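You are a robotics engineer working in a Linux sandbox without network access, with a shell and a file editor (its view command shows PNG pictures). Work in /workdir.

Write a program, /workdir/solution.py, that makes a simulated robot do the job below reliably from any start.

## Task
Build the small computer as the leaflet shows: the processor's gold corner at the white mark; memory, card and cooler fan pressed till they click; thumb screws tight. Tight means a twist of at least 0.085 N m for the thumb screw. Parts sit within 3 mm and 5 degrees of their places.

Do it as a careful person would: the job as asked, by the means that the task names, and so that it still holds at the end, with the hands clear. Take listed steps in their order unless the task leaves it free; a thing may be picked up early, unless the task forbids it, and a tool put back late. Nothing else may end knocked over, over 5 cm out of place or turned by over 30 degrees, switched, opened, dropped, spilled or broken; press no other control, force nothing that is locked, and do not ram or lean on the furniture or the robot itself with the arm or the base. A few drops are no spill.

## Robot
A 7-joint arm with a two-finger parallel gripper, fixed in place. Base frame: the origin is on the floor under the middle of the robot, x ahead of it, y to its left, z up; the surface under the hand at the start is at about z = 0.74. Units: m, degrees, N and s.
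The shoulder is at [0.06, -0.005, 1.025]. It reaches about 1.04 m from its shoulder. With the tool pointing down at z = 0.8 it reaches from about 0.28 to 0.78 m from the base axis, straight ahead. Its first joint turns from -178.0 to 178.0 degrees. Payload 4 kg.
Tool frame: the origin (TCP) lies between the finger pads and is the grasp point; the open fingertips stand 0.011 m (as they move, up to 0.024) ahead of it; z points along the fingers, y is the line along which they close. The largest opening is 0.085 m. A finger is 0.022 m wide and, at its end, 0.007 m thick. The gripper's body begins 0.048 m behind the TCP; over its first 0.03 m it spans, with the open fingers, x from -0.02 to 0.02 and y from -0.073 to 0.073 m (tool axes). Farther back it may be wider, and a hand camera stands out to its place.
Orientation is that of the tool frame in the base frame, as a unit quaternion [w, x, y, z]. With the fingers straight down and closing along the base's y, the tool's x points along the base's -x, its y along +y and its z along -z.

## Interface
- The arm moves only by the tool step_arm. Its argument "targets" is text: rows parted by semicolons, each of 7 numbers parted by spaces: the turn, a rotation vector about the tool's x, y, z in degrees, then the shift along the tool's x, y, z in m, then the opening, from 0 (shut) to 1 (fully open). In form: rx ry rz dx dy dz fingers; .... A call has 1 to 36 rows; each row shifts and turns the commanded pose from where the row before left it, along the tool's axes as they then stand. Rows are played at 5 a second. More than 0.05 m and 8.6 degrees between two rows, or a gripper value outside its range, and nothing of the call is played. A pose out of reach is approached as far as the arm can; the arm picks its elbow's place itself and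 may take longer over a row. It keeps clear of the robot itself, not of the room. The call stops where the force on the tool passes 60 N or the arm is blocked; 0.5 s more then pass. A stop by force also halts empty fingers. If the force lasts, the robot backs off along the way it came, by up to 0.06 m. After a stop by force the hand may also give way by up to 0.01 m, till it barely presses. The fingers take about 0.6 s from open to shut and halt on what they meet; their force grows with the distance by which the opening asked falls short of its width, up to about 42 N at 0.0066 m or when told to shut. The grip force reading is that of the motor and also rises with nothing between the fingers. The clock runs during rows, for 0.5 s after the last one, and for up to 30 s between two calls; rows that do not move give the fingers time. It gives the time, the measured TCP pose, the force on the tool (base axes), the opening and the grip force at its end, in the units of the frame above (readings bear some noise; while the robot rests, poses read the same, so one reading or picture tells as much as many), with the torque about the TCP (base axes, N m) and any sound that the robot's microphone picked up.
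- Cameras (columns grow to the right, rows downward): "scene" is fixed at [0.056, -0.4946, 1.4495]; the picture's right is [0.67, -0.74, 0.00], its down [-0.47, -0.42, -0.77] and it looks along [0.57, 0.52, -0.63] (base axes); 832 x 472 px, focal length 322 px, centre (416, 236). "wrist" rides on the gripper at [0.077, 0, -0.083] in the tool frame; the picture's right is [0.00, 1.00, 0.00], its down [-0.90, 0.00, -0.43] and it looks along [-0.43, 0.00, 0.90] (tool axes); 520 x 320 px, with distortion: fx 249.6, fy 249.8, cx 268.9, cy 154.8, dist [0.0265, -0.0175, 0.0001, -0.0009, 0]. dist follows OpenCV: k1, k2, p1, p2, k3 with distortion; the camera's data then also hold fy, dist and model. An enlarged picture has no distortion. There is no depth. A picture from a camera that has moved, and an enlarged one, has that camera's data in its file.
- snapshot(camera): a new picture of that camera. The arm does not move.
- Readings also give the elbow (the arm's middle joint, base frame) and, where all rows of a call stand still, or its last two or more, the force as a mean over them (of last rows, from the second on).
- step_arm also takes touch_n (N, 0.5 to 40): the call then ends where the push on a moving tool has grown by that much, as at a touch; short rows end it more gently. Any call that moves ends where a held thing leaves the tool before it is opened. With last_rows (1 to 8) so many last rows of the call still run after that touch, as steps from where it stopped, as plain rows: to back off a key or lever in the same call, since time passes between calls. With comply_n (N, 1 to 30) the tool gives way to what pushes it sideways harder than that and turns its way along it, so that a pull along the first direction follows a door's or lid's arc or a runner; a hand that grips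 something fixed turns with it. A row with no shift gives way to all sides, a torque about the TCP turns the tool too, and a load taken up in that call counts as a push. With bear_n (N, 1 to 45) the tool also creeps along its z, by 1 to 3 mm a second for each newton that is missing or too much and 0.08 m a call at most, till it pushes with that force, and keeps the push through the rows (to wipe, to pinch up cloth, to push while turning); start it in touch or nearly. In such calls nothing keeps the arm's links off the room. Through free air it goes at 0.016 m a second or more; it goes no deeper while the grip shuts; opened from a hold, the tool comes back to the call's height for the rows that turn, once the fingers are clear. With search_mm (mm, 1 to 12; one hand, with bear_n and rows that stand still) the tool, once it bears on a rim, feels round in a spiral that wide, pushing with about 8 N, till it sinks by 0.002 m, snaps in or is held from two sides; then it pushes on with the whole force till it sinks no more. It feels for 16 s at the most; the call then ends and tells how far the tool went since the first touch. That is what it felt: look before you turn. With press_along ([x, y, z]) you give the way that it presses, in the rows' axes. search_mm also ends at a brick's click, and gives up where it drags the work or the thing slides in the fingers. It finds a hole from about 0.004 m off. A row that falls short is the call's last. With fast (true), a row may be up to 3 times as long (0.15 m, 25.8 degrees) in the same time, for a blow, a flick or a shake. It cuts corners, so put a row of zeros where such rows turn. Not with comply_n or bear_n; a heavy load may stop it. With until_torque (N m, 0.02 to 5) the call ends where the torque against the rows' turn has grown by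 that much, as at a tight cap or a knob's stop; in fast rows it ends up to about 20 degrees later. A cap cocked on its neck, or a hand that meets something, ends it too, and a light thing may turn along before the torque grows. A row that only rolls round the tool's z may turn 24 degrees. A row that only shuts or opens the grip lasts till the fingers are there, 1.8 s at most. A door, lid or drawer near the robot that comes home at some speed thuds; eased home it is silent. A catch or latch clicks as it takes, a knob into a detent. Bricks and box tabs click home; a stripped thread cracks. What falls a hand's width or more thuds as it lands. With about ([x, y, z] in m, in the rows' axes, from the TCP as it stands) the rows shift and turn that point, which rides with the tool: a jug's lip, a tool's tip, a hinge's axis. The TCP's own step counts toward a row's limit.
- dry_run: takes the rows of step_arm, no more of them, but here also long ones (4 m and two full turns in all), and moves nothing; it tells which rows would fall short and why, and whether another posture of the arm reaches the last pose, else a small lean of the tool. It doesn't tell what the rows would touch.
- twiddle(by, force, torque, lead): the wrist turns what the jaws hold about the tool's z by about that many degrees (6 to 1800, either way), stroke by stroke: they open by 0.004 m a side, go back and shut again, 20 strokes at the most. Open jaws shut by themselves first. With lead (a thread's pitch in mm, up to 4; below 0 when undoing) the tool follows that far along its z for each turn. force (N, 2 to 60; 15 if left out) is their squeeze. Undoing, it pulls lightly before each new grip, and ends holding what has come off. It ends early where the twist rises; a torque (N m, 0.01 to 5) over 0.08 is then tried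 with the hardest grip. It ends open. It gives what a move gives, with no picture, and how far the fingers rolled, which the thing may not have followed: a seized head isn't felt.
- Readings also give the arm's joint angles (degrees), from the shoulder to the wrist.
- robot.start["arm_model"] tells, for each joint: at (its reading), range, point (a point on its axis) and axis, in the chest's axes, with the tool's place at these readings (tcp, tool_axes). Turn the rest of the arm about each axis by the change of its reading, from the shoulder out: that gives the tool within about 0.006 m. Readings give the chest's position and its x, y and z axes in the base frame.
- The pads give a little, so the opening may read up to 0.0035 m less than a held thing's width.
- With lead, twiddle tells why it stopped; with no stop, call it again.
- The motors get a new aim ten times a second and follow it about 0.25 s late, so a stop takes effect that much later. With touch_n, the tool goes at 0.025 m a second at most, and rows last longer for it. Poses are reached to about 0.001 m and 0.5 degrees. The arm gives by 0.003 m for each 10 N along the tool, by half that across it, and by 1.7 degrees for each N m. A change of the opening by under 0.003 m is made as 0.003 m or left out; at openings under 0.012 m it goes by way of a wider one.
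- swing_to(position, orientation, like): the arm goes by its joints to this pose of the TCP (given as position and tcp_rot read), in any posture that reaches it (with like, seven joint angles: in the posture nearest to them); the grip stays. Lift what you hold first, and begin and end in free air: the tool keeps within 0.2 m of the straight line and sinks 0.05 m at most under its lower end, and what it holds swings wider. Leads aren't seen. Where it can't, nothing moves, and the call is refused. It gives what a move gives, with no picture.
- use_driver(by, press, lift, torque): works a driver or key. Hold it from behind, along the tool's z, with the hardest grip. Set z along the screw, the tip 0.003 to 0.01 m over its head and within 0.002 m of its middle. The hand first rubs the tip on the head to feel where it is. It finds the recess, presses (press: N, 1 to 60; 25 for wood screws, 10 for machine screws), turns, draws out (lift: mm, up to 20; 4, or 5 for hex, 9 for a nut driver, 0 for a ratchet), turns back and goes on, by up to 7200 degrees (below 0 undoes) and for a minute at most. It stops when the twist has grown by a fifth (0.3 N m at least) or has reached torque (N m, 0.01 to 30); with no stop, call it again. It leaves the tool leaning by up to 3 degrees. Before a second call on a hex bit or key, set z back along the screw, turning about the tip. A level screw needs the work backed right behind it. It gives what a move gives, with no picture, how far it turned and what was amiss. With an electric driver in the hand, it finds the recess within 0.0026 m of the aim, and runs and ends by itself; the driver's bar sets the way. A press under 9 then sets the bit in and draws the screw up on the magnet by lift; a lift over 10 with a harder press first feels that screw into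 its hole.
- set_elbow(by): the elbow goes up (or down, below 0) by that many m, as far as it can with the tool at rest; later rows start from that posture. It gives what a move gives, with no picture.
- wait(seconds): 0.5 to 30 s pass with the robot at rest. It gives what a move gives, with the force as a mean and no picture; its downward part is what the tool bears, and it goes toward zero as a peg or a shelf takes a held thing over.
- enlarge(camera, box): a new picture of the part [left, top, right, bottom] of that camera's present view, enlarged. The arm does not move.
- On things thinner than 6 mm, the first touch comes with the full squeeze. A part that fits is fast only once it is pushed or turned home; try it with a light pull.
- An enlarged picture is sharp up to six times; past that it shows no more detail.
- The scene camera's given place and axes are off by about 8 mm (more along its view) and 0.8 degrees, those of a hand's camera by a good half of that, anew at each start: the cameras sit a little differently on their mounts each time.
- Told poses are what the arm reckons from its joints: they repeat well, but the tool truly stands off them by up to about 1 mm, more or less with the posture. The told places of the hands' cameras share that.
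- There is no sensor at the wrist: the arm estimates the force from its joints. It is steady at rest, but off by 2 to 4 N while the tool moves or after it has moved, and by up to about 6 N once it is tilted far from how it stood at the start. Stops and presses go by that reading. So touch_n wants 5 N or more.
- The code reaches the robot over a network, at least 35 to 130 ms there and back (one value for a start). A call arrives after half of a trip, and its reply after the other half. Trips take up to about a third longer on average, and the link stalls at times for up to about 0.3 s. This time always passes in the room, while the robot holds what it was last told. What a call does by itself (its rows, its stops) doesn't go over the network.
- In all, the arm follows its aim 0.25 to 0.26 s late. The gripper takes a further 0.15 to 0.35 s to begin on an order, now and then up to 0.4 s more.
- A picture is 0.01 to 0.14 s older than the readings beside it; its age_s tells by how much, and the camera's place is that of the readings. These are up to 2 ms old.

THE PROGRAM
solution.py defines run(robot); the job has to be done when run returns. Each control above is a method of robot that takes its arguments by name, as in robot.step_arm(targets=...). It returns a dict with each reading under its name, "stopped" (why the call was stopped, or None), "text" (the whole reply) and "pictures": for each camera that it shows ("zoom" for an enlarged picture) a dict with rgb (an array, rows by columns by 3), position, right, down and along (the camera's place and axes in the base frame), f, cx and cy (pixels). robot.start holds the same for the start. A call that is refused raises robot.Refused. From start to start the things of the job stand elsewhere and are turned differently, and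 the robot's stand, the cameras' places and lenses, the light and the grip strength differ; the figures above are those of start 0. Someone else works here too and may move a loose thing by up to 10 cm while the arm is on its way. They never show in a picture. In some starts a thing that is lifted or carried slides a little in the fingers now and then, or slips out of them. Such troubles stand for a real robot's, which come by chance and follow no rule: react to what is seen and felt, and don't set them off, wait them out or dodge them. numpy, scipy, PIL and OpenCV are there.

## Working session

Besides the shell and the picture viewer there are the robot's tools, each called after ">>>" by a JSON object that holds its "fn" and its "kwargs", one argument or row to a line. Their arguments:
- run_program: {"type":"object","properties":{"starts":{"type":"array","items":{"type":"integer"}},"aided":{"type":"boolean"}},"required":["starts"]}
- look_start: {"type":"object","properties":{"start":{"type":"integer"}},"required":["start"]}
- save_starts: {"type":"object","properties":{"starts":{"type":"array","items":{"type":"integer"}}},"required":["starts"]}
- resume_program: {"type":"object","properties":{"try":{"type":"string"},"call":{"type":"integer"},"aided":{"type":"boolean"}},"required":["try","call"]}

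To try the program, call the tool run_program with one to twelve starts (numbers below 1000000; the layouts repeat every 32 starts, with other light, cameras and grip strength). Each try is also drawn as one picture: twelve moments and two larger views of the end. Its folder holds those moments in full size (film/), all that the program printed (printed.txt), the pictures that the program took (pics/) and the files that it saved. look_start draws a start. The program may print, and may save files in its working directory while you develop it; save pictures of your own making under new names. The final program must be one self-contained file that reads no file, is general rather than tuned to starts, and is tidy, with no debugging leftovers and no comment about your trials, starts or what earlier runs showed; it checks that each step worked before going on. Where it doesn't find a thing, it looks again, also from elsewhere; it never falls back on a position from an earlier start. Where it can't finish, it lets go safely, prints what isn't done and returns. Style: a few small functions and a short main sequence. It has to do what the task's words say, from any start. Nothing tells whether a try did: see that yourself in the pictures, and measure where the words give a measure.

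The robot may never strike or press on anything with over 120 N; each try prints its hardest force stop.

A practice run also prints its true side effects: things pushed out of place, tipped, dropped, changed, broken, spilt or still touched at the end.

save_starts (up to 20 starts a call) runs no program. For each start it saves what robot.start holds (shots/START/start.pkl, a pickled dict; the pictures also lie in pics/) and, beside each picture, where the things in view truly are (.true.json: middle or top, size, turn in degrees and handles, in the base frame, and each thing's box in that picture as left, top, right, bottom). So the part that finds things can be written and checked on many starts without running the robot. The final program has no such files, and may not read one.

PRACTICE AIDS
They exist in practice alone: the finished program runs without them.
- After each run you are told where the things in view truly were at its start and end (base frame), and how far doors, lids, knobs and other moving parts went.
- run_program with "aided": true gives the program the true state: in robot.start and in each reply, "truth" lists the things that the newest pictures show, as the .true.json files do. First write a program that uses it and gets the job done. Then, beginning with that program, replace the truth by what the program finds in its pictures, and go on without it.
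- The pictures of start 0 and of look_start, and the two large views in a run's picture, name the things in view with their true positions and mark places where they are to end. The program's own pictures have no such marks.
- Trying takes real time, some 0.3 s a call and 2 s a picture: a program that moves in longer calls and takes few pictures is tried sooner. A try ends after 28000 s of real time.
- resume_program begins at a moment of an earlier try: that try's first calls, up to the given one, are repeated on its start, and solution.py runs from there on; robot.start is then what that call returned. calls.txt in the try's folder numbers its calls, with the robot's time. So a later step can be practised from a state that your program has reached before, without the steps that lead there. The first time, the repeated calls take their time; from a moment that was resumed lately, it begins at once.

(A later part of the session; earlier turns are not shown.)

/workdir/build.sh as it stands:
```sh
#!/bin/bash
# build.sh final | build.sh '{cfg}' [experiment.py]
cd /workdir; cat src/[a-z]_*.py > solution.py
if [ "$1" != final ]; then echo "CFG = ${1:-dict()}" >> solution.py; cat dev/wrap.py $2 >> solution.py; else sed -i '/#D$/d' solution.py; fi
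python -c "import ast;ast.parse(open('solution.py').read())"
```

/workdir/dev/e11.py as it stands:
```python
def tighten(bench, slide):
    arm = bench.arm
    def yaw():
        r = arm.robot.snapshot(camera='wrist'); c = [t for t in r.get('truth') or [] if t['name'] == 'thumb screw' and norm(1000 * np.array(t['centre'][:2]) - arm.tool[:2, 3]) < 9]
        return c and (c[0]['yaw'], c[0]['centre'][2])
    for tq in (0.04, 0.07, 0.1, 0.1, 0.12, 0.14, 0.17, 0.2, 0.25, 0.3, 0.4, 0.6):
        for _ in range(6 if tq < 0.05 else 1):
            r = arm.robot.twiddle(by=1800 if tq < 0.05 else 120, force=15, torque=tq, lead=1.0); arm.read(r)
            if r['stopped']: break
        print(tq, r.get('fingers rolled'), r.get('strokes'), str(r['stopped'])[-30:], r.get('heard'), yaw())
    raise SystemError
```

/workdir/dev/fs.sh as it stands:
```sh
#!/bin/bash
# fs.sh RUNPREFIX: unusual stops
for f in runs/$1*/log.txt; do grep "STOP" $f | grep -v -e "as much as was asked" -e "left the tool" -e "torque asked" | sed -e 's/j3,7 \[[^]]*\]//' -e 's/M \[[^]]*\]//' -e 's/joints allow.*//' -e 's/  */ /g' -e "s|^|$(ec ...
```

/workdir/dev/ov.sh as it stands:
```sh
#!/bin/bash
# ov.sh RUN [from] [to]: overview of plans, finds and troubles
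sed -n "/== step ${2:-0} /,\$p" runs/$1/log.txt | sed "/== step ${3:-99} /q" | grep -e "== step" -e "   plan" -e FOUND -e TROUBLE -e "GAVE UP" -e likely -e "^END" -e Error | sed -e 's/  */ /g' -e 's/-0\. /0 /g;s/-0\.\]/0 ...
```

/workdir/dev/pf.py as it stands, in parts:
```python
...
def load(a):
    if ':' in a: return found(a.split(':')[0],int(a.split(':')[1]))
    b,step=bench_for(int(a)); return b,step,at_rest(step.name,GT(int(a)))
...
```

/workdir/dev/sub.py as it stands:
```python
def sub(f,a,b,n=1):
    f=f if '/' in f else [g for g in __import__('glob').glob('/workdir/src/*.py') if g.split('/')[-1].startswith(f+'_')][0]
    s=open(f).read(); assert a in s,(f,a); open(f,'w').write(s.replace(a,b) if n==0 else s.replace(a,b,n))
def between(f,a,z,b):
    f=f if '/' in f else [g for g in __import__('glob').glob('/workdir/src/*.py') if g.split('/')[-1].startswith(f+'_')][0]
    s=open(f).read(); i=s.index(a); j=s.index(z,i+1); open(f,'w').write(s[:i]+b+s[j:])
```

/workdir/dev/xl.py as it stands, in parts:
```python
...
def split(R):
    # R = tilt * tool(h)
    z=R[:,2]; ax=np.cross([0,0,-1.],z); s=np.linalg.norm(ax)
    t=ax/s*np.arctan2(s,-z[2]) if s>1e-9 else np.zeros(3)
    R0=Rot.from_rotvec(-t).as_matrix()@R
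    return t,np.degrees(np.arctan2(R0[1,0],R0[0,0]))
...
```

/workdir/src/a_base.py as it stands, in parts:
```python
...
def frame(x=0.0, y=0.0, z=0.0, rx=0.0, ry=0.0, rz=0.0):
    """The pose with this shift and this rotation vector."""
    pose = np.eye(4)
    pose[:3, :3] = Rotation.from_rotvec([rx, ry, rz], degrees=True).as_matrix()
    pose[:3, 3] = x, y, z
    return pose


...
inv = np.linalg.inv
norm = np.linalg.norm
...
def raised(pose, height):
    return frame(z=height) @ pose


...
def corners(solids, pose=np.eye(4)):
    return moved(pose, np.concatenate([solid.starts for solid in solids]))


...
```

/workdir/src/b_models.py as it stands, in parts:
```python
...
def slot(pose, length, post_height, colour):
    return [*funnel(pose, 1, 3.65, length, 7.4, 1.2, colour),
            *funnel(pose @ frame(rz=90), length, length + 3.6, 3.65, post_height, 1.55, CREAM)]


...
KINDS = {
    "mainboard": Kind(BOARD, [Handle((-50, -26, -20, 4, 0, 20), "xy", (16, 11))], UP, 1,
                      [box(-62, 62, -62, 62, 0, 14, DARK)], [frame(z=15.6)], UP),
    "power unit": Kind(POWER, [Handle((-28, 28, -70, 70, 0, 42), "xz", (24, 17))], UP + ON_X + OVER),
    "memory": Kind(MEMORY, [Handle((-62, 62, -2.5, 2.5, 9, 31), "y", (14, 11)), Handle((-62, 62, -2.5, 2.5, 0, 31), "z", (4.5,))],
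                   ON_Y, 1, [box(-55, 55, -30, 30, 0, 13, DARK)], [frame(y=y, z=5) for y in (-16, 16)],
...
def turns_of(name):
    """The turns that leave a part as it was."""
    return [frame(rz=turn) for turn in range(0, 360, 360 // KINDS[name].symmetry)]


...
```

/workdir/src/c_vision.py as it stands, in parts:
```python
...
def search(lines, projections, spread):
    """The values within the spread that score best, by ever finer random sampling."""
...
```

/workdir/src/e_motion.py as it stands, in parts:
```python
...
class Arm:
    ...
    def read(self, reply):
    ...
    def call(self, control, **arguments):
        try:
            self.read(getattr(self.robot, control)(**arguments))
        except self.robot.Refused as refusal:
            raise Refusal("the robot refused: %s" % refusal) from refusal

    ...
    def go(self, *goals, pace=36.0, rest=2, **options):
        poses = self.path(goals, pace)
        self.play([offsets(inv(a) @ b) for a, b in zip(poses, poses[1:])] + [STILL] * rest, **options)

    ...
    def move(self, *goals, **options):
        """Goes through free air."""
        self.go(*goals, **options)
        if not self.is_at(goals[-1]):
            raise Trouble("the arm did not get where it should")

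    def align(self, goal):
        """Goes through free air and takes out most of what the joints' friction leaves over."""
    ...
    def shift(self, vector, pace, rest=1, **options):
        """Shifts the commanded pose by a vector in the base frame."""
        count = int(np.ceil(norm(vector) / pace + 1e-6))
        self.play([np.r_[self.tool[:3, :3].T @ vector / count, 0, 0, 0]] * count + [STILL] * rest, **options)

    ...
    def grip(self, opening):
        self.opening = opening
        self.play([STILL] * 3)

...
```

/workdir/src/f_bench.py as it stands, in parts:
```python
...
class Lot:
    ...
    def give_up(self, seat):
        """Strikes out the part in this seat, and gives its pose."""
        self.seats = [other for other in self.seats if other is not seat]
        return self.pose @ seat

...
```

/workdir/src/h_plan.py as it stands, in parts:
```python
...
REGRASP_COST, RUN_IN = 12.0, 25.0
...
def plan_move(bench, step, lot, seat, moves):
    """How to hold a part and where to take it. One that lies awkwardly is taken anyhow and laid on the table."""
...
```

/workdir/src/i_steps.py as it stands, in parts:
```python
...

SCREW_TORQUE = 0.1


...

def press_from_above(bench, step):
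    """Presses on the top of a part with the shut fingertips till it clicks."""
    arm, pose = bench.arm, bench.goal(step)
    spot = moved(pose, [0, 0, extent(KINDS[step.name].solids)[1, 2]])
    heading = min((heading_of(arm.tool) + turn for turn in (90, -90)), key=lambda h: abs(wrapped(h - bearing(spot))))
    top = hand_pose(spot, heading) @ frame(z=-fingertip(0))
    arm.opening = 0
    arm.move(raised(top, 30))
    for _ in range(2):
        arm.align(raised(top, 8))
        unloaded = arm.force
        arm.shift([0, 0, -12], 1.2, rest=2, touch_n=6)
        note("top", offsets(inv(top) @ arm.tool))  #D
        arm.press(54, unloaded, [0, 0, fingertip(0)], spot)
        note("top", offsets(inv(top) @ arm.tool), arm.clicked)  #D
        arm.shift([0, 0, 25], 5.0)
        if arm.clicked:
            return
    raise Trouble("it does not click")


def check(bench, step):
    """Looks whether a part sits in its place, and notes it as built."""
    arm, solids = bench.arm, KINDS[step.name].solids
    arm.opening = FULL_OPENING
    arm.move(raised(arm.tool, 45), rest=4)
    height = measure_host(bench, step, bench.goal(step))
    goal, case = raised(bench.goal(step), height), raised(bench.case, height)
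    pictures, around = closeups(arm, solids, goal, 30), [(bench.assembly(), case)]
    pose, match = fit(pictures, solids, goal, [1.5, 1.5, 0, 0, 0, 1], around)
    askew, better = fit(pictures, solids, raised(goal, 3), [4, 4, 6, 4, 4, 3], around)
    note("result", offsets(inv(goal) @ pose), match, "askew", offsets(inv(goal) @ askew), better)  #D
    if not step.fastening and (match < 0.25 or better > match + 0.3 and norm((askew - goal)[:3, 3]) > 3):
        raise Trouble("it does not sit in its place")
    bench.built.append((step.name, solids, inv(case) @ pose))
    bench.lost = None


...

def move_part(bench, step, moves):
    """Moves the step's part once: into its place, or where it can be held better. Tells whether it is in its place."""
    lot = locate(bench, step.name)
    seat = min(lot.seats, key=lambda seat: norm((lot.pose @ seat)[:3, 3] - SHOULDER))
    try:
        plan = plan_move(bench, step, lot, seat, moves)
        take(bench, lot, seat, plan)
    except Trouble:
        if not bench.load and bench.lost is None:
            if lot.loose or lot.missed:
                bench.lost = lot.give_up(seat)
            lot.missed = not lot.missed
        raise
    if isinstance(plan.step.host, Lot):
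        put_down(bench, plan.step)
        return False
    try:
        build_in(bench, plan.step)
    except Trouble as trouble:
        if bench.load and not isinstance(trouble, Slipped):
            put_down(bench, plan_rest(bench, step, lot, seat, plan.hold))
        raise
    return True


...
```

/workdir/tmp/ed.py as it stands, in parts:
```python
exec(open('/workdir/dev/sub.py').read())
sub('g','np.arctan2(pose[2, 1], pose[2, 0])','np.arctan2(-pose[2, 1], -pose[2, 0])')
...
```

```bash
cd /workdir && python - <<'E'
exec(open('/workdir/dev/sub.py').read())
sub('i','SCREW_TORQUE = 0.1\n','TIGHT_TORQUE, LAST_TORQUE = 0.12, 0.16\n')
between('i','def tighten','def press_from_above','''def tighten(bench, slide):
    """Turns a thumb screw till it is tight, and then a little more; the hand first goes after one that has slid down in it."""
    arm = bench.arm
    if slide > 1.5:
        arm.call("twiddle", by=270, force=15, torque=TIGHT_TORQUE, lead=1.0)
        arm.shift([0, 0, -slide], 3.0)
    for _ in range(6):
        arm.call("twiddle", by=1800, force=15, torque=TIGHT_TORQUE, lead=1.0)
        if arm.stopped:
            break
    if "torque asked" not in str(arm.stopped):
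        return False
    arm.call("twiddle", by=90, force=15, torque=LAST_TORQUE, lead=1.0)
    return True


''')
sub('i','def check(bench, step):','''def straighten(bench, step, opening):
    """Closes the fingers once more on a part that a press from above may have left leaning in its slot."""
    arm, tool = bench.arm, bench.goal(step) @ inv(bench.gripped)
    arm.opening = opening
    arm.move(raised(tool @ frame(z=-RUN_IN), 15))
    arm.go(tool @ frame(z=-RUN_IN), tool, pace=5.0, touch_n=8)
    if not arm.stopped:
        arm.align(tool)
        arm.grip(0)
    arm.grip(opening)
    arm.move(tool @ frame(z=-RUN_IN), pace=5.0, rest=1)


def check(bench, step):''')
sub('i','''        press_from_above(bench, step)
''','''        opening = arm.opening
        press_from_above(bench, step)
        straighten(bench, step, opening)
''')
sub('i','''    if not step.fastening and (match < 0.25 or better > match + 0.3 and norm((askew - goal)[:3, 3]) > 3):
''','''    unseated = step.entry < 20 and better > match + 0.3 and norm((askew - goal)[:3, 3]) > 3
    if not step.fastening and (match < 0.25 or unseated):
''')
sub('i','''    try:
        plan = plan_move(''','''    if lot.loose and is_home(bench, step, lot.pose @ seat):
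        bench.built.append((step.name, lot.kind.solids, inv(bench.case) @ lot.give_up(seat)))
        return True
    try:
        plan = plan_move(''')
sub('i','def move_part(','''def is_home(bench, step, pose):
    """Whether a part that was found in this pose needs nothing more."""
    solids, goal = KINDS[step.name].solids, bench.goal(step)
    gaps = [norm(corners(solids, pose @ turn) - corners(solids, goal), axis=1).max() for turn in turns_of(step.name)]
    return not step.fastening and min(gaps) < step.seated - 1.5


def move_part(''')
E
grep -n "def goal" -A5 src/f_bench.py
```

```text
58:    def goal(self, step):
59-        if isinstance(step.host, Lot):
60-            return step.host.pose @ step.place
61-        return self.case @ next(pose for name, _, pose in self.built if name == step.host) @ step.place
62-
63-    def unwind(self):
```

```bash
cd /workdir && ./build.sh 'dict(skip=(2,), drop=(0,4,9,10,11,12,13,14), seed=1)' dev/e8.py
```

```text
(no output)
```

>>> {"fn": "run_program", "kwargs": {
  "starts": [1,5,6,8,15,19],
  "aided": true
}}

```text
start 1: the program ran to its end; ended at 4872 s after 1943 calls; force stops 0; side effects: none; picture: runs/033_start1/film.png
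truly, at the start (base frame, m): small mainboard middle [0.169, 0.642, 0.768], turned -42.0 degrees; new processor middle [0.189, 0.369, 0.756], turned -20.0 degrees; small heatsink middle [0.118, 0.464, 0.757], turned 137.0 degrees; slim power unit middle [0.475, 0.024, 0.761], turned 41.0 degrees; twin drive cage middle [0.567, 0.265, 0.763], turned -22.0 degrees; small hard drive middle [0.693, 0.149, 0.78], turned -52.0 degrees; small hard drive middle [0.713, 0.122, 0.78], turned -52.0 degrees; white case fan middle [0.825, 0.222, 0.77], turned -140.0 degrees; thumb screw middle [0.248, 0.322, 0.763], turned -43.0 degrees; thumb screw middle [0.278, 0.294, 0.763], turned -43.0 degrees; thumb screw middle [0.309, 0.265, 0.763], turned -43.0 degrees; cooler fan middle [-0.022, 0.545, 0.747], turned -9.0 degrees; blue memory module middle [0.514, 0.108, 0.76], turned -61.0 degrees; blue memory module middle [0.542, 0.123, 0.76], turned -61.0 degrees; network card middle [0.386, 0.189, 0.769], turned -40.0 degrees; memory stand middle [0.528, 0.116, 0.746], turned -61.0 degrees
truly, at the end (base frame, m): small mainboard middle [0.363, 0.466, 0.77], turned -42.0 degrees; small heatsink middle [0.385, 0.469, 0.782], turned 138.0 degrees; slim power unit middle [0.512, 0.349, 0.769], turned -42.0 degrees; twin drive cage middle [0.462, 0.392, 0.781], turned -42.0 degrees; small hard drive middle [0.693, 0.149, 0.78], turned -52.0 degrees; small hard drive middle [0.713, 0.122, 0.78], turned -52.0 degrees; white case fan middle [0.637, -0.032, 0.77], turned 177.0 degrees; thumb screw middle [0.248, 0.322, 0.763], turned -43.0 degrees; thumb screw middle [0.399, 0.32, 0.755], turned -102.0 degrees; thumb screw middle [0.254, 0.46, 0.769], turned 149.0 degrees; cooler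 fan middle [0.385, 0.469, 0.801], turned -42.0 degrees; blue memory module middle [0.342, 0.433, 0.775], turned -42.0 degrees; blue memory module middle [0.327, 0.417, 0.775], turned -42.0 degrees; network card middle [0.342, 0.535, 0.784], turned -42.0 degrees; drive stand middle [0.703, 0.135, 0.751], turned 38.0 degrees; memory stand middle [0.527, 0.115, 0.746], turned -61.0 degrees
gave up 10 cage
gave up 12 case fan

start 5: the program ran to its end; ended at 4472 s after 1771 calls; force stops 2, the hardest at 78 N; side effects: none; picture: runs/033_start5/film.png
truly, at the start (base frame, m): small mainboard middle [0.293, 0.6, 0.768], turned -49.0 degrees; new processor middle [0.24, 0.268, 0.756], turned -42.0 degrees; small heatsink middle [0.222, 0.447, 0.757], turned 114.0 degrees; slim power unit middle [0.621, 0.174, 0.761], turned -45.0 degrees; twin drive cage middle [0.674, 0.114, 0.763], turned -35.0 degrees; small hard drive middle [0.749, 0.098, 0.78], turned -46.0 degrees; small hard drive middle [0.772, 0.074, 0.78], turned -46.0 degrees; white case fan middle [0.667, -0.09, 0.77], turned 133.0 degrees; thumb screw middle [0.332, 0.264, 0.763], turned -52.0 degrees; thumb screw middle [0.358, 0.231, 0.763], turned -52.0 degrees; thumb screw middle [0.384, 0.198, 0.763], turned -52.0 degrees; cooler fan middle [0.153, 0.519, 0.747], turned 158.0 degrees; blue memory module middle [0.514, 0.029, 0.76], turned -75.0 degrees; blue memory module middle [0.545, 0.037, 0.76], turned -75.0 degrees; network card middle [0.441, 0.126, 0.769], turned -47.0 degrees; processor rest middle [0.24, 0.268, 0.747], turned -42.0 degrees
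truly, at the end (base frame, m): small mainboard middle [0.427, 0.391, 0.77], turned -45.0 degrees; small heatsink middle [0.45, 0.394, 0.782], turned 135.0 degrees; slim power unit middle [0.795, 0.266, 0.768], turned 165.0 degrees; twin drive cage middle [0.521, 0.315, 0.779], turned -45.0 degrees; small hard drive middle [0.525, 0.336, 0.794], turned -45.0 degrees; small hard drive middle [0.541, 0.317, 0.794], turned -45.0 degrees; white case fan middle [0.45, 0.243, 0.778], turned -45.0 degrees; thumb screw middle [0.477, 0.271, 0.769], turned 128.0 degrees; thumb screw middle [0.318, 0.391, 0.769], turned 112.0 degrees; thumb screw middle [0.385, 0.198, 0.763], turned -52.0 degrees; cooler fan middle [0.45, 0.394, 0.801], turned 135.0 degrees; blue memory module middle [0.405, 0.36, 0.776], turned -45.0 degrees; blue memory module middle [0.389, 0.344, 0.776], turned -45.0 degrees; network card middle [0.41, 0.461, 0.784], turned -45.0 degrees; small computer case middle [0.468, 0.336, 0.775], turned -45.0 degrees; screw stand middle [0.359, 0.231, 0.748], turned -52.0 degrees
gave up 9 power unit

start 6: the program ran to its end; ended at 5908 s after 2130 calls; force stops 0; side effects: none; picture: runs/033_start6/film.png
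truly, at the start (base frame, m): small mainboard middle [0.339, 0.532, 0.768], turned -53.0 degrees; new processor middle [0.288, 0.295, 0.756], turned -31.0 degrees; small heatsink middle [0.209, 0.414, 0.757], turned -51.0 degrees; slim power unit middle [0.67, 0.157, 0.761], turned -41.0 degrees; twin drive cage middle [0.84, 0.2, 0.763], turned 59.0 degrees; small hard drive middle [0.721, 0.052, 0.78], turned -51.0 degrees; small hard drive middle [0.742, 0.025, 0.78], turned -51.0 degrees; white case fan middle [0.679, -0.099, 0.77], turned -174.0 degrees; thumb screw middle [0.338, 0.222, 0.763], turned -32.0 degrees; thumb screw middle [0.373, 0.2, 0.763], turned -32.0 degrees; thumb screw middle [0.409, 0.177, 0.763], turned -32.0 degrees; cooler fan middle [0.142, 0.528, 0.747], turned 37.0 degrees; blue memory module middle [0.572, -0.019, 0.76], turned -76.0 degrees; blue memory module middle [0.603, -0.011, 0.76], turned -76.0 degrees; network card middle [0.457, 0.107, 0.769], turned -51.0 degrees; processor rest middle [0.288, 0.295, 0.747], turned -31.0 degrees
truly, at the end (base frame, m): small mainboard middle [0.463, 0.356, 0.77], turned -45.0 degrees; small heatsink middle [0.485, 0.358, 0.782], turned 135.0 degrees; slim power unit middle [0.208, 0.628, 0.768], turned -11.0 degrees; twin drive cage middle [0.245, 0.372, 0.763], turned 150.0 degrees; small hard drive middle [0.727, 0.042, 0.78], turned -63.0 degrees; white case fan middle [0.484, 0.207, 0.778], turned -45.0 degrees; thumb screw middle [0.353, 0.356, 0.769], turned 143.0 degrees; thumb screw middle [0.512, 0.235, 0.769], turned -51.0 degrees; thumb screw middle [0.408, 0.177, 0.763], turned -32.0 degrees; cooler fan middle [0.485, 0.358, 0.801], turned 44.0 degrees; blue memory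 module middle [0.441, 0.326, 0.776], turned -45.0 degrees; blue memory module middle [0.424, 0.309, 0.776], turned -45.0 degrees; network card middle [0.446, 0.426, 0.784], turned -46.0 degrees; small computer case middle [0.504, 0.301, 0.775], turned -45.0 degrees; card stand middle [0.458, 0.116, 0.746], turned 39.0 degrees; screw stand middle [0.373, 0.199, 0.748], turned -32.0 degrees
gave up 9 power unit
gave up 10 cage

start 8: the program ran to its end; ended at 2208 s after 957 calls; force stops 1, the hardest at 60 N; side effects: none; picture: runs/033_start8/film.png
truly, at the start (base frame, m): small mainboard middle [0.275, 0.62, 0.768], turned -33.0 degrees; new processor middle [0.324, 0.341, 0.756], turned -24.0 degrees; small heatsink middle [0.209, 0.422, 0.757], turned 13.0 degrees; slim power unit middle [0.689, 0.218, 0.761], turned -31.0 degrees; twin drive cage middle [0.845, 0.014, 0.763], turned 75.0 degrees; small hard drive middle [0.817, 0.196, 0.78], turned -55.0 degrees; small hard drive middle [0.836, 0.168, 0.78], turned -55.0 degrees; white case fan middle [0.727, 0.067, 0.77], turned 79.0 degrees; thumb screw middle [0.366, 0.235, 0.763], turned -44.0 degrees; thumb screw middle [0.396, 0.206, 0.763], turned -44.0 degrees; thumb screw middle [0.426, 0.177, 0.763], turned -44.0 degrees; cooler fan middle [0.149, 0.512, 0.747], turned -30.0 degrees; blue memory module middle [0.574, 0.049, 0.76], turned -41.0 degrees; blue memory module middle [0.595, 0.073, 0.76], turned -41.0 degrees; network card middle [0.491, 0.124, 0.769], turned -49.0 degrees; processor rest middle [0.324, 0.341, 0.747], turned -24.0 degrees
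truly, at the end (base frame, m): small mainboard middle [0.462, 0.426, 0.77], turned -45.0 degrees; small heatsink middle [0.485, 0.43, 0.782], turned 135.0 degrees; slim power unit middle [0.604, 0.302, 0.769], turned -45.0 degrees; twin drive cage middle [0.556, 0.35, 0.779], turned -45.0 degrees; small hard drive middle [0.559, 0.37, 0.794], turned -45.0 degrees; small hard drive middle [0.576, 0.352, 0.794], turned -45.0 degrees; white case fan middle [0.485, 0.278, 0.778], turned -151.0 degrees; thumb screw middle [0.353, 0.427, 0.769], turned 115.0 degrees; thumb screw middle [0.513, 0.306, 0.769], turned -21.0 degrees; thumb screw middle [0.427, 0.176, 0.763], turned -44.0 degrees; cooler fan middle [0.485, 0.43, 0.801], turned -44.0 degrees; blue memory module middle [0.44, 0.396, 0.776], turned -45.0 degrees; blue memory module middle [0.424, 0.38, 0.775], turned -45.0 degrees; network card middle [0.445, 0.497, 0.784], turned -45.0 degrees; small computer case middle [0.504, 0.372, 0.775], turned -45.0 degrees; screw stand middle [0.397, 0.205, 0.748], turned -44.0 degrees

start 15: the program ran to its end; ended at 2196 s after 966 calls; force stops 1, the hardest at 60 N; side effects: none; picture: runs/033_start15/film.png
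truly, at the start (base frame, m): small mainboard middle [0.177, 0.602, 0.768], turned -33.0 degrees; new processor middle [0.177, 0.384, 0.756], turned -19.0 degrees; small heatsink middle [0.033, 0.502, 0.757], turned 60.0 degrees; slim power unit middle [0.549, 0.271, 0.761], turned 132.0 degrees; twin drive cage middle [0.61, 0.207, 0.763], turned 150.0 degrees; small hard drive middle [0.685, 0.156, 0.78], turned -25.0 degrees; small hard drive middle [0.715, 0.142, 0.78], turned -25.0 degrees; white case fan middle [0.618, 0.066, 0.77], turned -108.0 degrees; thumb screw middle [0.205, 0.294, 0.763], turned -44.0 degrees; thumb screw middle [0.235, 0.265, 0.763], turned -44.0 degrees; thumb screw middle [0.265, 0.236, 0.763], turned -44.0 degrees; cooler fan middle [-0.016, 0.635, 0.747], turned -70.0 degrees; blue memory module middle [0.498, 0.104, 0.76], turned -52.0 degrees; blue memory module middle [0.523, 0.123, 0.76], turned -52.0 degrees; network card middle [0.344, 0.197, 0.769], turned -14.0 degrees; memory stand middle [0.511, 0.114, 0.746], turned -52.0 degrees
truly, at the end (base frame, m): small mainboard middle [0.355, 0.463, 0.77], turned -45.0 degrees; small heatsink middle [0.378, 0.466, 0.782], turned 135.0 degrees; slim power unit middle [0.499, 0.338, 0.769], turned -45.0 degrees; twin drive cage middle [0.449, 0.385, 0.779], turned -45.0 degrees; small hard drive middle [0.453, 0.406, 0.794], turned -45.0 degrees; small hard drive middle [0.469, 0.388, 0.794], turned -45.0 degrees; white case fan middle [0.378, 0.313, 0.778], turned -45.0 degrees; thumb screw middle [0.205, 0.294, 0.763], turned -44.0 degrees; thumb screw middle [0.406, 0.342, 0.769], turned 40.0 degrees; thumb screw middle [0.247, 0.463, 0.769], turned 145.0 degrees;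 cooler fan middle [0.378, 0.466, 0.801], turned -135.0 degrees; blue memory module middle [0.333, 0.432, 0.776], turned -45.0 degrees; blue memory module middle [0.317, 0.416, 0.776], turned -45.0 degrees; network card middle [0.339, 0.533, 0.784], turned -45.0 degrees; small computer case middle [0.397, 0.408, 0.775], turned -45.0 degrees; card stand middle [0.338, 0.205, 0.746], turned 76.0 degrees

start 19: the program ran to its end; ended at 6425 s after 2390 calls; force stops 0; side effects: none; picture: runs/033_start19/film.png
truly, at the start (base frame, m): small mainboard middle [0.252, 0.613, 0.768], turned -51.0 degrees; new processor middle [0.242, 0.338, 0.756], turned -42.0 degrees; small heatsink middle [0.198, 0.45, 0.757], turned -51.0 degrees; slim power unit middle [0.681, 0.297, 0.761], turned -60.0 degrees; twin drive cage middle [0.858, 0.268, 0.763], turned 156.0 degrees; small hard drive middle [0.687, 0.09, 0.78], turned -46.0 degrees; small hard drive middle [0.711, 0.066, 0.78], turned -46.0 degrees; white case fan middle [0.897, 0.086, 0.77], turned -49.0 degrees; thumb screw middle [0.321, 0.282, 0.763], turned -49.0 degrees; thumb screw middle [0.348, 0.25, 0.763], turned -49.0 degrees; thumb screw middle [0.376, 0.219, 0.763], turned -49.0 degrees; cooler fan middle [0.073, 0.55, 0.747], turned 120.0 degrees; blue memory module middle [0.599, 0.166, 0.76], turned -52.0 degrees; blue memory module middle [0.624, 0.186, 0.76], turned -52.0 degrees; network card middle [0.456, 0.139, 0.769], turned -34.0 degrees; screw stand middle [0.348, 0.25, 0.748], turned -49.0 degrees
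truly, at the end (base frame, m): small mainboard middle [0.426, 0.462, 0.77], turned -45.0 degrees; small heatsink middle [0.449, 0.464, 0.782], turned -45.0 degrees; slim power unit middle [0.035, 0.62, 0.768], turned -12.0 degrees; twin drive cage middle [0.52, 0.385, 0.779], turned -45.0 degrees; small hard drive middle [0.523, 0.406, 0.794], turned -45.0 degrees; small hard drive middle [0.043, 0.6, 0.846], turned -88.0 degrees; white case fan middle [0.449, 0.313, 0.778], turned -44.0 degrees; thumb screw middle [0.321, 0.282, 0.763], turned -49.0 degrees; thumb screw middle [0.318, 0.462, 0.769], turned 147.0 degrees; cooler fan middle [0.449, 0.464, 0.801], turned 44.0 degrees; blue memory module middle [0.403, 0.43, 0.776], turned -45.0 degrees; blue memory module middle [0.387, 0.414, 0.775], turned -45.0 degrees; network card middle [0.409, 0.532, 0.784], turned -45.0 degrees; drive stand middle [0.699, 0.078, 0.751], turned 45.0 degrees; memory stand middle [0.612, 0.176, 0.746], turned -53.0 degrees
gave up 9 power unit
gave up 14 drive
```

```bash
cd /workdir; for s in 1 5 6 8 15 19; do echo -n "$s: "; awk '/== step/{k=$3; f[k]=0; o[n++]=k} /FOUND/{f[k]++} /GAVE UP/{g[k]="X"} END{for(i=0;i<n;i++) if(f[o[i]]) printf "%s:%s%s ", o[i], f[o[i]], g[o[i]]; print ""}' runs/033_start$s/log.txt; done; dev/ov.sh 033_start5 9 10 170 | grep -v likely | head -24
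```

```text
1: 0:1 4:1 9:1 10:9X 11:3 12:10X 
5: 0:1 4:2 9:20X 10:1 11:1 12:2 13:2 14:2 
6: 0:1 4:1 9:3X 10:20X 11:3 12:1 
8: 0:1 4:1 9:1 10:2 11:3 12:3 13:2 14:1 
15: 0:1 4:1 9:2 10:1 11:3 12:2 13:2 14:2 
19: 0:1 4:1 9:1X 10:4 11:7 12:1 13:2 14:10X 
== step 9 power unit after call 446 cpu 179
 plan case hold [0 0 45.17] [0 0 -1] lean 0 0 [56 17 0 68] cost 4 cpu 0.8
TROUBLE Slippedpractice call 459
 FOUND 4 power unit [121 14 34] up [0.92 0 0.4 ] m 0.79 true off [0.2 -0.5 0 ] tilt 66 67 yaw -42.0 -42
 plan TABLE [0.9 0  0.4] hold [27.68 -5.27 20.98] [-1 -0.04 0.01] lean 24 24 [42.37 10 0.46 54.37] cost 215 cpu 2.3
 FOUND 5 power unit [-352 -149 19] up [1 0 0] m 0.76 true off [-0.1 0.2 0.6] tilt 90 90 yaw 174.0 -165
 plan TABLE [1 0 0] hold [25.77 8.13 21.35] [-0.95 0.3 -0.04] lean 18 18 [43.04 10 1.13 55.04] cost 214 cpu 2.6
 FOUND 6 power unit [281 182 20] up [1 0 -0.01] m 0.74 true off [-0.3 -0.5 0.3] tilt 90 91 yaw -76.0 102
 FOUND 7 power unit [281 182 19] up [1 0 0] m 0.74 true off [-0.3 -0.6 0.6] tilt 90 90 yaw -76.0 110
TROUBLE Troubleit was not found call 613
 FOUND 8 power unit [281 182 20] up [1 0 -0.01] m 0.72 true off [-0.1 -0.2 0 ] tilt 90 91 yaw -76.0 97
 FOUND 9 power unit [281 182 20] up [1 0 0] m 0.7 true off [-0.1 -0.6 0.2] tilt 90 90 yaw -76.0 16
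TROUBLE Troubleit was not found call 709
 FOUND 10 power unit [281 182 20] up [1 0 -0.01] m 0.74 true off [0  -0.4 0 ] tilt 90 91 yaw -76.0 94
 FOUND 11 power unit [281 182 20] up [1 0 0] m 0.68 true off [0.1 -0.5 -0.2] tilt 90 90 yaw -76.0 -19
TROUBLE Troubleit was not found call 805
 FOUND 12 power unit [281 182 19] up [1 0 -0.01] m 0.75 true off [-0.2 -0.5 0.7] tilt 90 91 yaw -76.0 102
 FOUND 13 power unit [281 182 20] up [1 0 0] m 0.74 true off [-0.2 -0.5 0.4] tilt 90 90 yaw -76.0 84
TROUBLE Troubleit was not found call 901
 FOUND 14 power unit [281 182 20] up [1 0 0] m 0.72 true off [0  -0.4 -0.1] tilt 90 90 yaw -76.0 -25
 FOUND 15 power unit [281 182 20] up [1 0 0] m 0.73 true off [-0.4 -0.6 0.4] tilt 90 90 yaw -76.0 97
TROUBLE Troubleit was not found call 997
 FOUND 16 power unit [281 182 19] up [1 0 -0.01] m 0.73 true off [-0.3 -0.5 0.6] tilt 90 90 yaw -76.0 102
 FOUND 17 power unit [281 182 20] up [1 0 0] m 0.69 true off [-0.1 -0.6 0 ] tilt 90 90 yaw -76.0 9
```

```bash
cd /workdir && grep -h -A1 "   share" runs/0{28,31,33}*/log.txt | grep -v '^--' | paste - - | sed -e 's/  */ /g' | python -c "
import sys,re,numpy as np
R=[]
for l in sys.stdin:
    m=re.search(r'share (\S+).*FOUND \d+ ([a-z ]*) .* m (\S+) (?:.*array\(\[([^]]*)\])?',l)
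    e=np.linalg.norm(np.array(m.group(4).split(','),float)) if m.group(4) else 99
    R.append((m.group(2)[:5],float(m.group(1)),float(m.group(3)),e))
print('wrong',[(r[0],r[1],r[2],round(r[3])) for r in R if r[3]>6])
print('right',sorted(set((r[1],r[0],round(r[2],1)) for r in R if r[3]<=6))[:30])" | tr -d "'" | cut -c1-1500; dev/ov.sh 033_start1 10 13 150 | grep -v likely | head -64
```

```text
wrong [(drive, -0.14, 0.43, 74), (drive, -0.22, 0.55, 82), (drive, -0.18, 0.51, 76), (drive, -0.2, 0.48, 83), (drive, -0.15, 0.49, 75), (drive, -0.2, 0.51, 79), (drive, -0.16, 0.49, 75), (cage, 0.23, 0.26, 34), (cage, 0.23, 0.27, 33), (cage, 0.22, 0.34, 33), (cage, 0.24, 0.3, 34), (cage, 0.23, 0.3, 34)]
right [(0.05, power, 0.7), (0.06, power, 0.7), (0.06, power, 0.8), (0.08, power, 0.7), (0.09, power, 0.8), (0.1, heats, 0.8), (0.11, case , 0.8), (0.11, heats, 0.5), (0.11, heats, 0.8), (0.11, memor, 0.6), (0.11, power, 0.8), (0.12, heats, 0.7), (0.12, power, 0.8), (0.13, case , 0.9), (0.13, heats, 0.7), (0.13, heats, 0.9), (0.13, power, 0.8), (0.14, case , 0.6), (0.14, drive, 0.7), (0.14, power, 0.7), (0.14, power, 0.8), (0.14, power, 0.9), (0.15, heats, 0.8), (0.15, heats, 0.9), (0.16, drive, 0.7), (0.16, power, 0.8), (0.18, drive, 0.7), (0.19, case , 0.9), (0.19, power, 0.9), (0.2, drive, 0.7)]
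== step 10 cage after call 475 cpu 207
 plan case hold [0 -20 46.71] [0 0 -1] lean 0 0 [42 22 0 54] cost 4 cpu 1.1
TROUBLE Slippedpractice call 486
 FOUND 4 cage [33 18 40] up [0.99 0 0.17] m 0.8 true off [0.7 -0.1 -0.5] tilt 80 80 yaw -38.0 -39
 plan TABLE [0 0 1] hold [18.03 -81.37 18.62] [-0.65 0.17 -0.74] lean 40 42 [11.86 10 9.14 23.86] cost 81 cpu 3.5
TROUBLE Troublethe fingers did not close on it call 513
 FOUND 5 cage [42 22 36] up [0.96 -0.01 0.28] m 0.81 true off [-0.1 -0.2 -0.6] tilt 73 74 yaw -45.0 -46
 plan TABLE [0 0 1] hold [37.42 -44.75 43.65] [-0.79 0.15 -0.59] lean 22 54 [40.95 10 37.07 52.95] cost 88 cpu 3.8
TROUBLE Slippedit slipped out of the fingers call 541
 FOUND 6 cage [44 22 35] up [0.96 0 0.29] m 0.84 true off [0.1 0.5 -0.1] tilt 73 73 yaw -46.0 -47
 plan TABLE [0 0 1] hold [35.81 -45.26 52.57] [-0.58 0.28 -0.77] lean 39 40 [38.35 10 34.92 50.35] cost 83 cpu 3.9
TROUBLE Slippedit slipped out of the fingers call 568
 FOUND 7 cage [47 23 34] up [0.97 0 0.26] m 0.81 true off [0.6 -0.3 -0.4] tilt 75 75 yaw -44.0 -45
 plan TABLE [0 0 1] hold [30.92 -49.9 63.69] [-0.45 0.3 -0.84] lean 49 33 [24.87 10 21.79 36.87] cost 75 cpu 4.0
TROUBLE Troublethe fingers did not close on it call 600
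 FOUND 8 cage [54 23 34] up [0.97 0 0.23] m 0.81 true off [0.7 0  0 ] tilt 77 77 yaw -43.0 -43
 plan TABLE [0 0 1] hold [22.88 -70.36 16.39] [-0.75 0 -0.66] lean 28 49 [7.98 10 5.46 13 ] cost 66 cpu 3.9
TROUBLE Troublethe fingers did not close on it call 628
 FOUND 9 cage [52 23 34] up [0.97 0.01 0.23] m 0.81 true off [0.1 -0.4 0 ] tilt 77 77 yaw -44.0 -44
 plan TABLE [0 0 1] hold [8.55 -99.11 18.7 ] [-0.56 0.33 -0.76] lean 44 41 [12.78 10 10.05 15.78] cost 81 cpu 3.8
TROUBLE Slippedit slipped out of the fingers call 658
 FOUND 10 cage [53 23 34] up [0.97 0 0.23] m 0.81 true off [0.3 0.4 -0.1] tilt 76 76 yaw -43.0 -43
 plan TABLE [0 0 1] hold [26.88 -44.76 53.03] [-0.52 0.13 -0.85] lean 46 32 [46.36 10 42.51 58.36] cost 85 cpu 3.7
TROUBLE Slippedit slipped out of the fingers call 690
 FOUND 11 cage [54 28 34] up [0.98 0 0.21] m 0.83 true off [0.1 0.4 -0.6] tilt 77 78 yaw -45.0 -45
 plan TABLE [0 0 1] hold [28.18 -44.61 59.88] [-0.51 0.32 -0.8 ] lean 48 37 [42.29 10 39.03 54.29] cost 82 cpu 3.6
TROUBLE Troublethe fingers did not close on it call 721
 FOUND 12 cage [56 34 34] up [0.98 0 0.22] m 0.8 true off [0.4 -0.2 -0.7] tilt 77 77 yaw -41.0 -42
 plan TABLE [0 0 1] hold [41.55 -44.53 49.42] [-0.8 0.23 -0.56] lean 26 56 [34.68 10 31.38 46.68] cost 80 cpu 3.5
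TROUBLE Slippedit slipped out of the fingers call 752
GAVE UP 10 TroubleSlippedit slipped out of the fingers
== step 11 thumb screw after call 755 cpu 464
 plan case hold [0 0 45.96] [0 0 -1] lean 0 0 [14 9 0 26] cost 7 cpu 0.5
TROUBLE Slippedpractice call 766
 FOUND 13 thumb screw [40 -47 7] up [-0.71 -0.7 0.01] m 0.61 true off [0.3 -0.7 -0.1] tilt 90 90 yaw 145.0 -35
 plan TABLE [-1 0 0] hold [-24.98 -2.53 13.81] [0.99 -0.13 0.06] lean 8 8 [29.66 10 7.56 32.66] cost 78 cpu 5.8
 FOUND 14 thumb screw [441 -161 -1] up [0.44 -0.9 0 ] m 0.6 true off [0.7 -0.6 0 ] tilt 90 90 yaw -139.0 41
 plan STAND [0 0 1] hold [-18.3 0 33.88] [0.71 0 -0.71] lean 45 45 [14 12.5 0 26 ] cost 47 cpu 3.3
 FOUND 15 thumb screw [-4 -165 16] up [0 0 1] m 0.86 true off [0.4 0.2 -0.6] tilt 0 0 yaw 92.0 -44
 plan case hold [0 0 45.96] [0 0 -1] lean 0 0 [14 9 0 26] cost 7 cpu 3.1
== step 12 case fan after call 889 cpu 540
 plan case hold [5.06 0 66.11] [-0.38 0 -0.92] lean 23 23 [15 20 0 27] cost 8 cpu 0.9
TROUBLE Slippedpractice call 901
 FOUND 16 case fan [476 159 0] up [0 -1 0] m 0.94 true off [0.5 0.7 -0.8] tilt 90 90 yaw -131.0 -131
 plan TABLE [1 0 0] hold [-4.17 -14.26 30 ] [-0.71 0.71 0 ] lean 45 45 [60 13 0 72] cost 44 cpu 3.1
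 FOUND 17 case fan [480 -140 22] up [1 0 -0.01] m 0.82 true off [0.1 0.1 -0.1] tilt 90 90 yaw -143.0 -162
 plan case hold [8.43 0 63.79] [-0.71 0 -0.71] lean 45 45 [15 20 0 27] cost 14 cpu 3.0
TROUBLE Troubleit does not go into its place call 1040
 FOUND 18 case fan [479 -140 22] up [0 0.01 1 ] m 0.76 true off [0.1 0.1 -0.2] tilt 0 0 yaw -93.0 -93
 plan case hold [0 0 64.95] [0 0 -1] lean 0 0 [15 20 0 27] cost 5 cpu 2.9
TROUBLE Troubleit does not go into its place call 1151
 FOUND 19 case fan [479 -142 22] up [0 0 1] m 0.82 true off [0.4 -0.1 -0.5] tilt 0 0 yaw 177.0 177
 plan case hold [0 0 64.95] [0 0 -1] lean 0 0 [15 20 0 27] cost 4 cpu 2.9
TROUBLE Troubleit does not go into its place call 1260
 FOUND 20 case fan [479 -139 22] up [0 0 1] m 0.85 true off [0.5 0.2 0 ] tilt 0 0 yaw 177.0 177
 plan case hold [0 0 64.95] [0 0 -1] lean 0 0 [15 20 0 27] cost 4 cpu 2.4
TROUBLE Troubleit does not go into its place call 1371
 FOUND 21 case fan [479 -142 22] up [0 0 1] m 0.84 true off [0.4 -0.1 0 ] tilt 0 0 yaw 177.0 177
 plan case hold [0 0 64.95] [0 0 -1] lean 0 0 [15 20 0 27] cost 4 cpu 2.4
TROUBLE Troubleit does not go into its place call 1484
 FOUND 22 case fan [480 -140 22] up [0 0 1] m 0.81 true off [0  0.2 -0.1] tilt 0 0 yaw 177.0 177
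 plan case hold [0 0 64.95] [0 0 -1] lean 0 0 [15 20 0 27] cost 4 cpu 2.3
TROUBLE Troubleit does not go into its place call 1603
 FOUND 23 case fan [479 -139 22] up [0 0 1] m 0.84 true off [0.2 0.3 -0.2] tilt 0 0 yaw 177.0 177
```

```bash
cd /workdir && awk '/== step/{k=$3; printf "\n%s: ", k} /measure_host/{for(i=1;i<=NF;i++) if($i=="m") printf "%s ", $(i+1)}' runs/033_start1/log.txt | cut -c1-200; echo; python - <<'E'
import glob,re,numpy as np,collections,pickle
R=collections.defaultdict(list)
for f in glob.glob('/workdir/runs/028*/log.txt')+glob.glob('/workdir/runs/031*/log.txt'):
    for l in open(f):
        m=re.match(r'== step (\d+)',l)
        if m: k=int(m.group(1))
        m=re.search(r'measure_host .* m (\S+)',l)
        if m: R[k].append(float(m.group(1)))
print({k:(sorted(v)[:2],float(np.median(v))) for k,v in sorted(R.items())})
T=pickle.load(open('/workdir/runs/033_start1/truth.pkl','rb')); last=None
for n in sorted(T):
    for t in T[n]:
        if t['name']=='small computer case' and (t['centre'],t['yaw'])!=last: last=(t['centre'],t['yaw']); print(n,last,end='; ')
E
```

```text
0: 0.7 0.7 
1: 0.72 0.68 
3: 0.81 0.77 
4: 0.79 0.76 
5: 0.67 0.66 
6: 0.61 0.65 
7: 0.7 0.67 0.65 
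8: 0.72 0.69 
9: 0.78 0.79 
10: 
11: 0.91 0.21 0.2 
12: 0.31 0.31 0.29 0.3 0.3 0.29 0.3 0.23 0.22 0.22 0.22 0.22 0.22 0.22 0.22 0.23 0.22 0.21 0.23 0.21 0.23 0.23 0.22 0.23 0.21 0.2 0.22 0.21 0.21 0.21 0.21 0.24 0.22 0.24 0.24 0.22 0.21 0.21 0.21 0.24 

{0: ([0.0, 0.61], 0.75), 1: ([0.6, 0.61], 0.71), 2: ([0.6, 0.63], 0.71), 3: ([0.65, 0.67], 0.8), 4: ([0.62, 0.67], 0.79), 5: ([0.57, 0.59], 0.725), 6: ([0.54, 0.58], 0.67), 7: ([0.62, 0.64], 0.73), 8: ([0.54, 0.55], 0.695), 9: ([0.56, 0.57], 0.68), 10: ([0.57, 0.57], 0.65), 11: ([0.57, 0.6], 0.67), 12: ([0.51, 0.55], 0.685), 13: ([0.56, 0.57], 0.73), 14: ([0.41, 0.44], 0.61)}
7 ([0.398, 0.407, 0.775], -45.0); 431 ([0.397, 0.407, 0.775], -45.0); 540 ([0.398, 0.408, 0.775], -45.0); 568 ([0.399, 0.408, 0.775], -45.0); 690 ([0.402, 0.411, 0.775], -44.0); 721 ([0.407, 0.413, 0.775], -42.0); 
```

```bash
cd /workdir && dev/ov.sh 033_start6 9 11 150 | grep -v likely | head -22; echo; dev/ov.sh 033_start19 9 12 150 | grep -v likely | uniq -w 30 | head -50;  dev/ov.sh 033_start19 14 99 150 | grep -v likely | head -12; dev/fs.sh 033 170 | grep -v "sank and"| head
```

```text
== step 9 power unit after call 434 cpu 166
 plan case hold [0 0 38.17] [0 0 -1] lean 0 0 [56 24 0 68] cost 4 cpu 0.7
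TROUBLE Slippedpractice call 445
 FOUND 3 power unit [294 -3 20] up [1 0.01 0 ] m 0.79 true off [-1.5 1.8 0.4] tilt 90 90 yaw 92.0 152
 plan TABLE [1 0 0] hold [34.33 -25.89 22.1 ] [-1 0.05 -0.07] lean 5 5 [43.29 10 1.47 55.29] cost 217 cpu 2.4
 FOUND 4 power unit [-398 -137 19] up [1 -0.01 0.01] m 0.73 true off [-1  1.2 0.7] tilt 90 89 yaw 175.0 32
TROUBLE Troubleit was not found call 559
 FOUND 5 power unit [-398 -137 19] up [1 -0.01 0.01] m 0.74 true off [-0.8 1  1.3] tilt 90 89 yaw 175.0 26
 plan TABLE [1 -0 0] hold [18.06 -6.65 21.2 ] [-1 -0.02 -0.03] lean 2 2 [44.5 10 2.55 56.5 ] cost 213 cpu 2.5
TROUBLE Troubleit was not found call 675
TROUBLE Troubleit was not found call 753
TROUBLE Troubleit was not found call 831
TROUBLE Troubleit was not found call 909
TROUBLE Troubleit was not found call 987
TROUBLE Troubleit was not found call 1065
TROUBLE Troubleit was not found call 1143
TROUBLE Troubleit was not found call 1221
GAVE UP 9 TroubleTroubleit was not found
== step 10 cage after call 1224 cpu 1416
 plan TABLE [0 0 1] hold [0 -15.01 47.84] [0 -0.5 -0.87] lean 30 30 [42 22 0 54] cost 25 cpu 0.9
 FOUND 6 cage [-402 -139 14] up [0 0 1] m 0.7 true off [-1.2 0.8 0.6] tilt 0 0 yaw 82.0 82
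 plan case hold [0 -20 46.71] [0 0 -1] lean 0 0 [42 22 0 54] cost 4 cpu 2.9

== step 9 power unit after call 384 cpu 166
 plan case hold [0 0 38.17] [0 0 -1] lean 0 0 [56 24 0 68] cost 4 cpu 0.7
TROUBLE Slippedpractice call 399
 FOUND 3 power unit [110 23 33] up [0.9 0 0.43] m 0.81 true off [0.2 0.1 0.8] tilt 64 64 yaw -45.0 -45
 plan TABLE [0.9 0  0.4] hold [23.75 -10.96 20.63] [-1 -0.07 0.04] lean 28 28 [43.06 10 1.19 55.06] cost 216 cpu 2.3
TROUBLE Troubleit was not found call 503
GAVE UP 9 TroubleTroubleit was not found
== step 10 cage after call 1130 cpu 1390
 plan TABLE [0 0 1] hold [0 -4.2 47.22] [0 -0.61 -0.79] lean 37 38 [42 22 0 54] cost 27 cpu 0.8
TROUBLE Troublethe arm did not get where it should call 1145
 FOUND 4 cage [-422 -128 57] up [0 -0.71 0.7 ] m 0.65 true off [0  -0.5 0.7] tilt 45 45 yaw -89.0 -89
 plan case hold [0 -23.89 48.04] [0 0.38 -0.92] lean 23 23 [42 22 0 54] cost 7 cpu 2.8
TROUBLE Slippedpractice call 1179
 FOUND 5 cage [-78 -46 63] up [-1 0 0] m 0.73 true off [0.5 -0.1 0.8] tilt 90 90 yaw -123.0 35
 plan TABLE [-1 0 0] hold [-34.89 -25.26 22.3 ] [1 0.08 0.04] lean 5 5 [46.47 10 0.6 58.47] cost 213 cpu 3.0
 FOUND 6 cage [-418 -67 14] up [0 0 1] m 0.76 true off [0.1 -0.1 1.4] tilt 0 0 yaw 171.0 171
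 plan TABLE [0 0 1] hold [0 -17.37 47.86] [0 -0.26 -0.97] lean 15 15 [42 22 0 54] cost 37 cpu 2.9
 FOUND 7 cage [300 119 14] up [0.01 0 1 ] m 0.61 true off [-0.5 -0.7 1.1] tilt 0 1 yaw 67.0 67
 plan case hold [0 -17.37 47.86] [0 -0.26 -0.97] lean 15 15 [42 22 0 54] cost 7 cpu 2.9
== step 11 thumb screw after call 1283 cpu 1488
 plan case hold [0 0 45.96] [0 0 -1] lean 0 0 [14 9 0 26] cost 7 cpu 0.4
TROUBLE Slippedpractice call 1295
 FOUND 8 thumb screw [53 -83 7] up [-0.67 -0.74 -0.02] m 0.51 true off [0.7 -0.7 -0.1] tilt 90 91 yaw -112.0 67
TROUBLE Troublethere is no way to take hold of it call 1316
 FOUND 9 thumb screw [53 -83 6] up [-0.99 0.12 0.02] m 0.51 true off [0.5 -0.7 0.7] tilt 90 89 yaw -112.0 -121
TROUBLE Troublethere is no way to take hold of it call 1340
 FOUND 10 thumb screw [53 -83 6] up [-0.99 0.14 0.01] m 0.5 true off [0.4 -0.7 0.7] tilt 90 90 yaw -112.0 -115
TROUBLE Troublethere is no way to take hold of it call 1361
 FOUND 11 thumb screw [54 -83 7] up [-0.13 -0.99 0.01] m 0.5 true off [0.3 -0.5 0.3] tilt 90 90 yaw -112.0 68
TROUBLE Troublethere is no way to take hold of it call 1385
 FOUND 12 thumb screw [53 -83 6] up [-0.99 0.17 -0.01] m 0.54 true off [0.4 -0.8 1 ] tilt 90 91 yaw -112.0 -108
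 plan TABLE [-1 0 0] hold [-23.22 -7.81 11.15] [0.93 0.21 -0.3 ] lean 21 21 [12.09 10 3.23 15.09] cost 80 cpu 19.0
 FOUND 13 thumb screw [279 -180 -2] up [-0.43 0.9 -0.02] m 0.51 true off [-0.1 -0.3 1.2] tilt 90 91 yaw 16.0 17
 plan STAND [0 0 1] hold [-18.3 0 33.88] [0.71 0 -0.71] lean 45 45 [14 12.5 0 26 ] cost 48 cpu 2.5
 FOUND 14 thumb screw [68 -197 15] up [-0.01 0.01 1 ] m 0.69 true off [0  -0.8 0.4] tilt 0 1 yaw 116.0 -46
 plan case hold [0 0 45.96] [0 0 -1] lean 0 0 [14 9 0 26] cost 7 cpu 2.4
== step 12 case fan after call 1498 cpu 1694
== step 14 drive after call 1667 cpu 1777
 plan cage hold [0 0 86] [0 0 -1] lean 0 0 [9.4 9 0 21.4] cost 6 cpu 0.4
TROUBLE Slippedpractice call 1681
 FOUND 18 drive [379 -2 11] up [0.96 -0.29 0 ] m 0.71 true off [-0.5 0.2 0.4] tilt 90 90 yaw 45.0 43
 plan TABLE [0 -1 0] hold [12.64 -4.87 35 ] [-0.5 0.87 0 ] lean 43 30 [70 8.5 0 82 ] cost 40 cpu 1.8
 FOUND 19 drive [-220 -160 41] up [0 -1 0] m 0.71 true off [0.5 0  0.7] tilt 90 90 yaw 73.0 73
 plan cage hold [0 -8.4 86.04] [0 0.61 -0.79] lean 52 38 [9.4 9 0 21.4] cost 19 cpu 2.4
TROUBLE Slippedit slipped out of the fingers call 1742
 FOUND 20 drive [-271 -236 -4] up [1 0 0] m 0.68 true off [0.8 -0.1 0.7] tilt 90 90 yaw -157.0 -29
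 plan TABLE [0 -1 0] hold [14.49 -3.15 35 ] [-0.79 0.61 0 ] lean 37 53 [70 8.5 0 82 ] cost 56 cpu 2.0
TROUBLE Troublethe arm did not get where it should call 1778
 FOUND 21 drive [75 104 47] up [0.01 0.91 -0.4 ] m 0.43 true off [-70.5 -22.6 -1.5] tilt 0 114 yaw -45.0 -135
15 c366 738s shift<press<press_from_above 7 [332.9 431.6 814.8] F [-0.2, -0.6, 2.6] w 0.0 g 32.8 STOP stopped in row 7: the force on the tool passed its limit at 60 N (th
5 c377 752s shift<press<press_from_above 7 [404.7 359.8 815. ] F [0.3, -1.3, 2.6] w 0.0 g 40.2 STOP stopped in row 4: the force on the tool passed its limit at 60 N (the 
5 c434 856s shift<press<press_from_above 7 [388.5 344. 814.7] F [1.9, -1.8, 4.3] w 0.0 g 40.2 STOP stopped in row 6: the force on the tool passed its limit at 78 N (the r
8 c348 704s shift<press<press_from_above 7 [439. 395.7 815. ] F [0.7, -0.6, -1.0] w 0.0 g 35.1 STOP stopped in row 7: the force on the tool passed its limit at 60 N (the 
```

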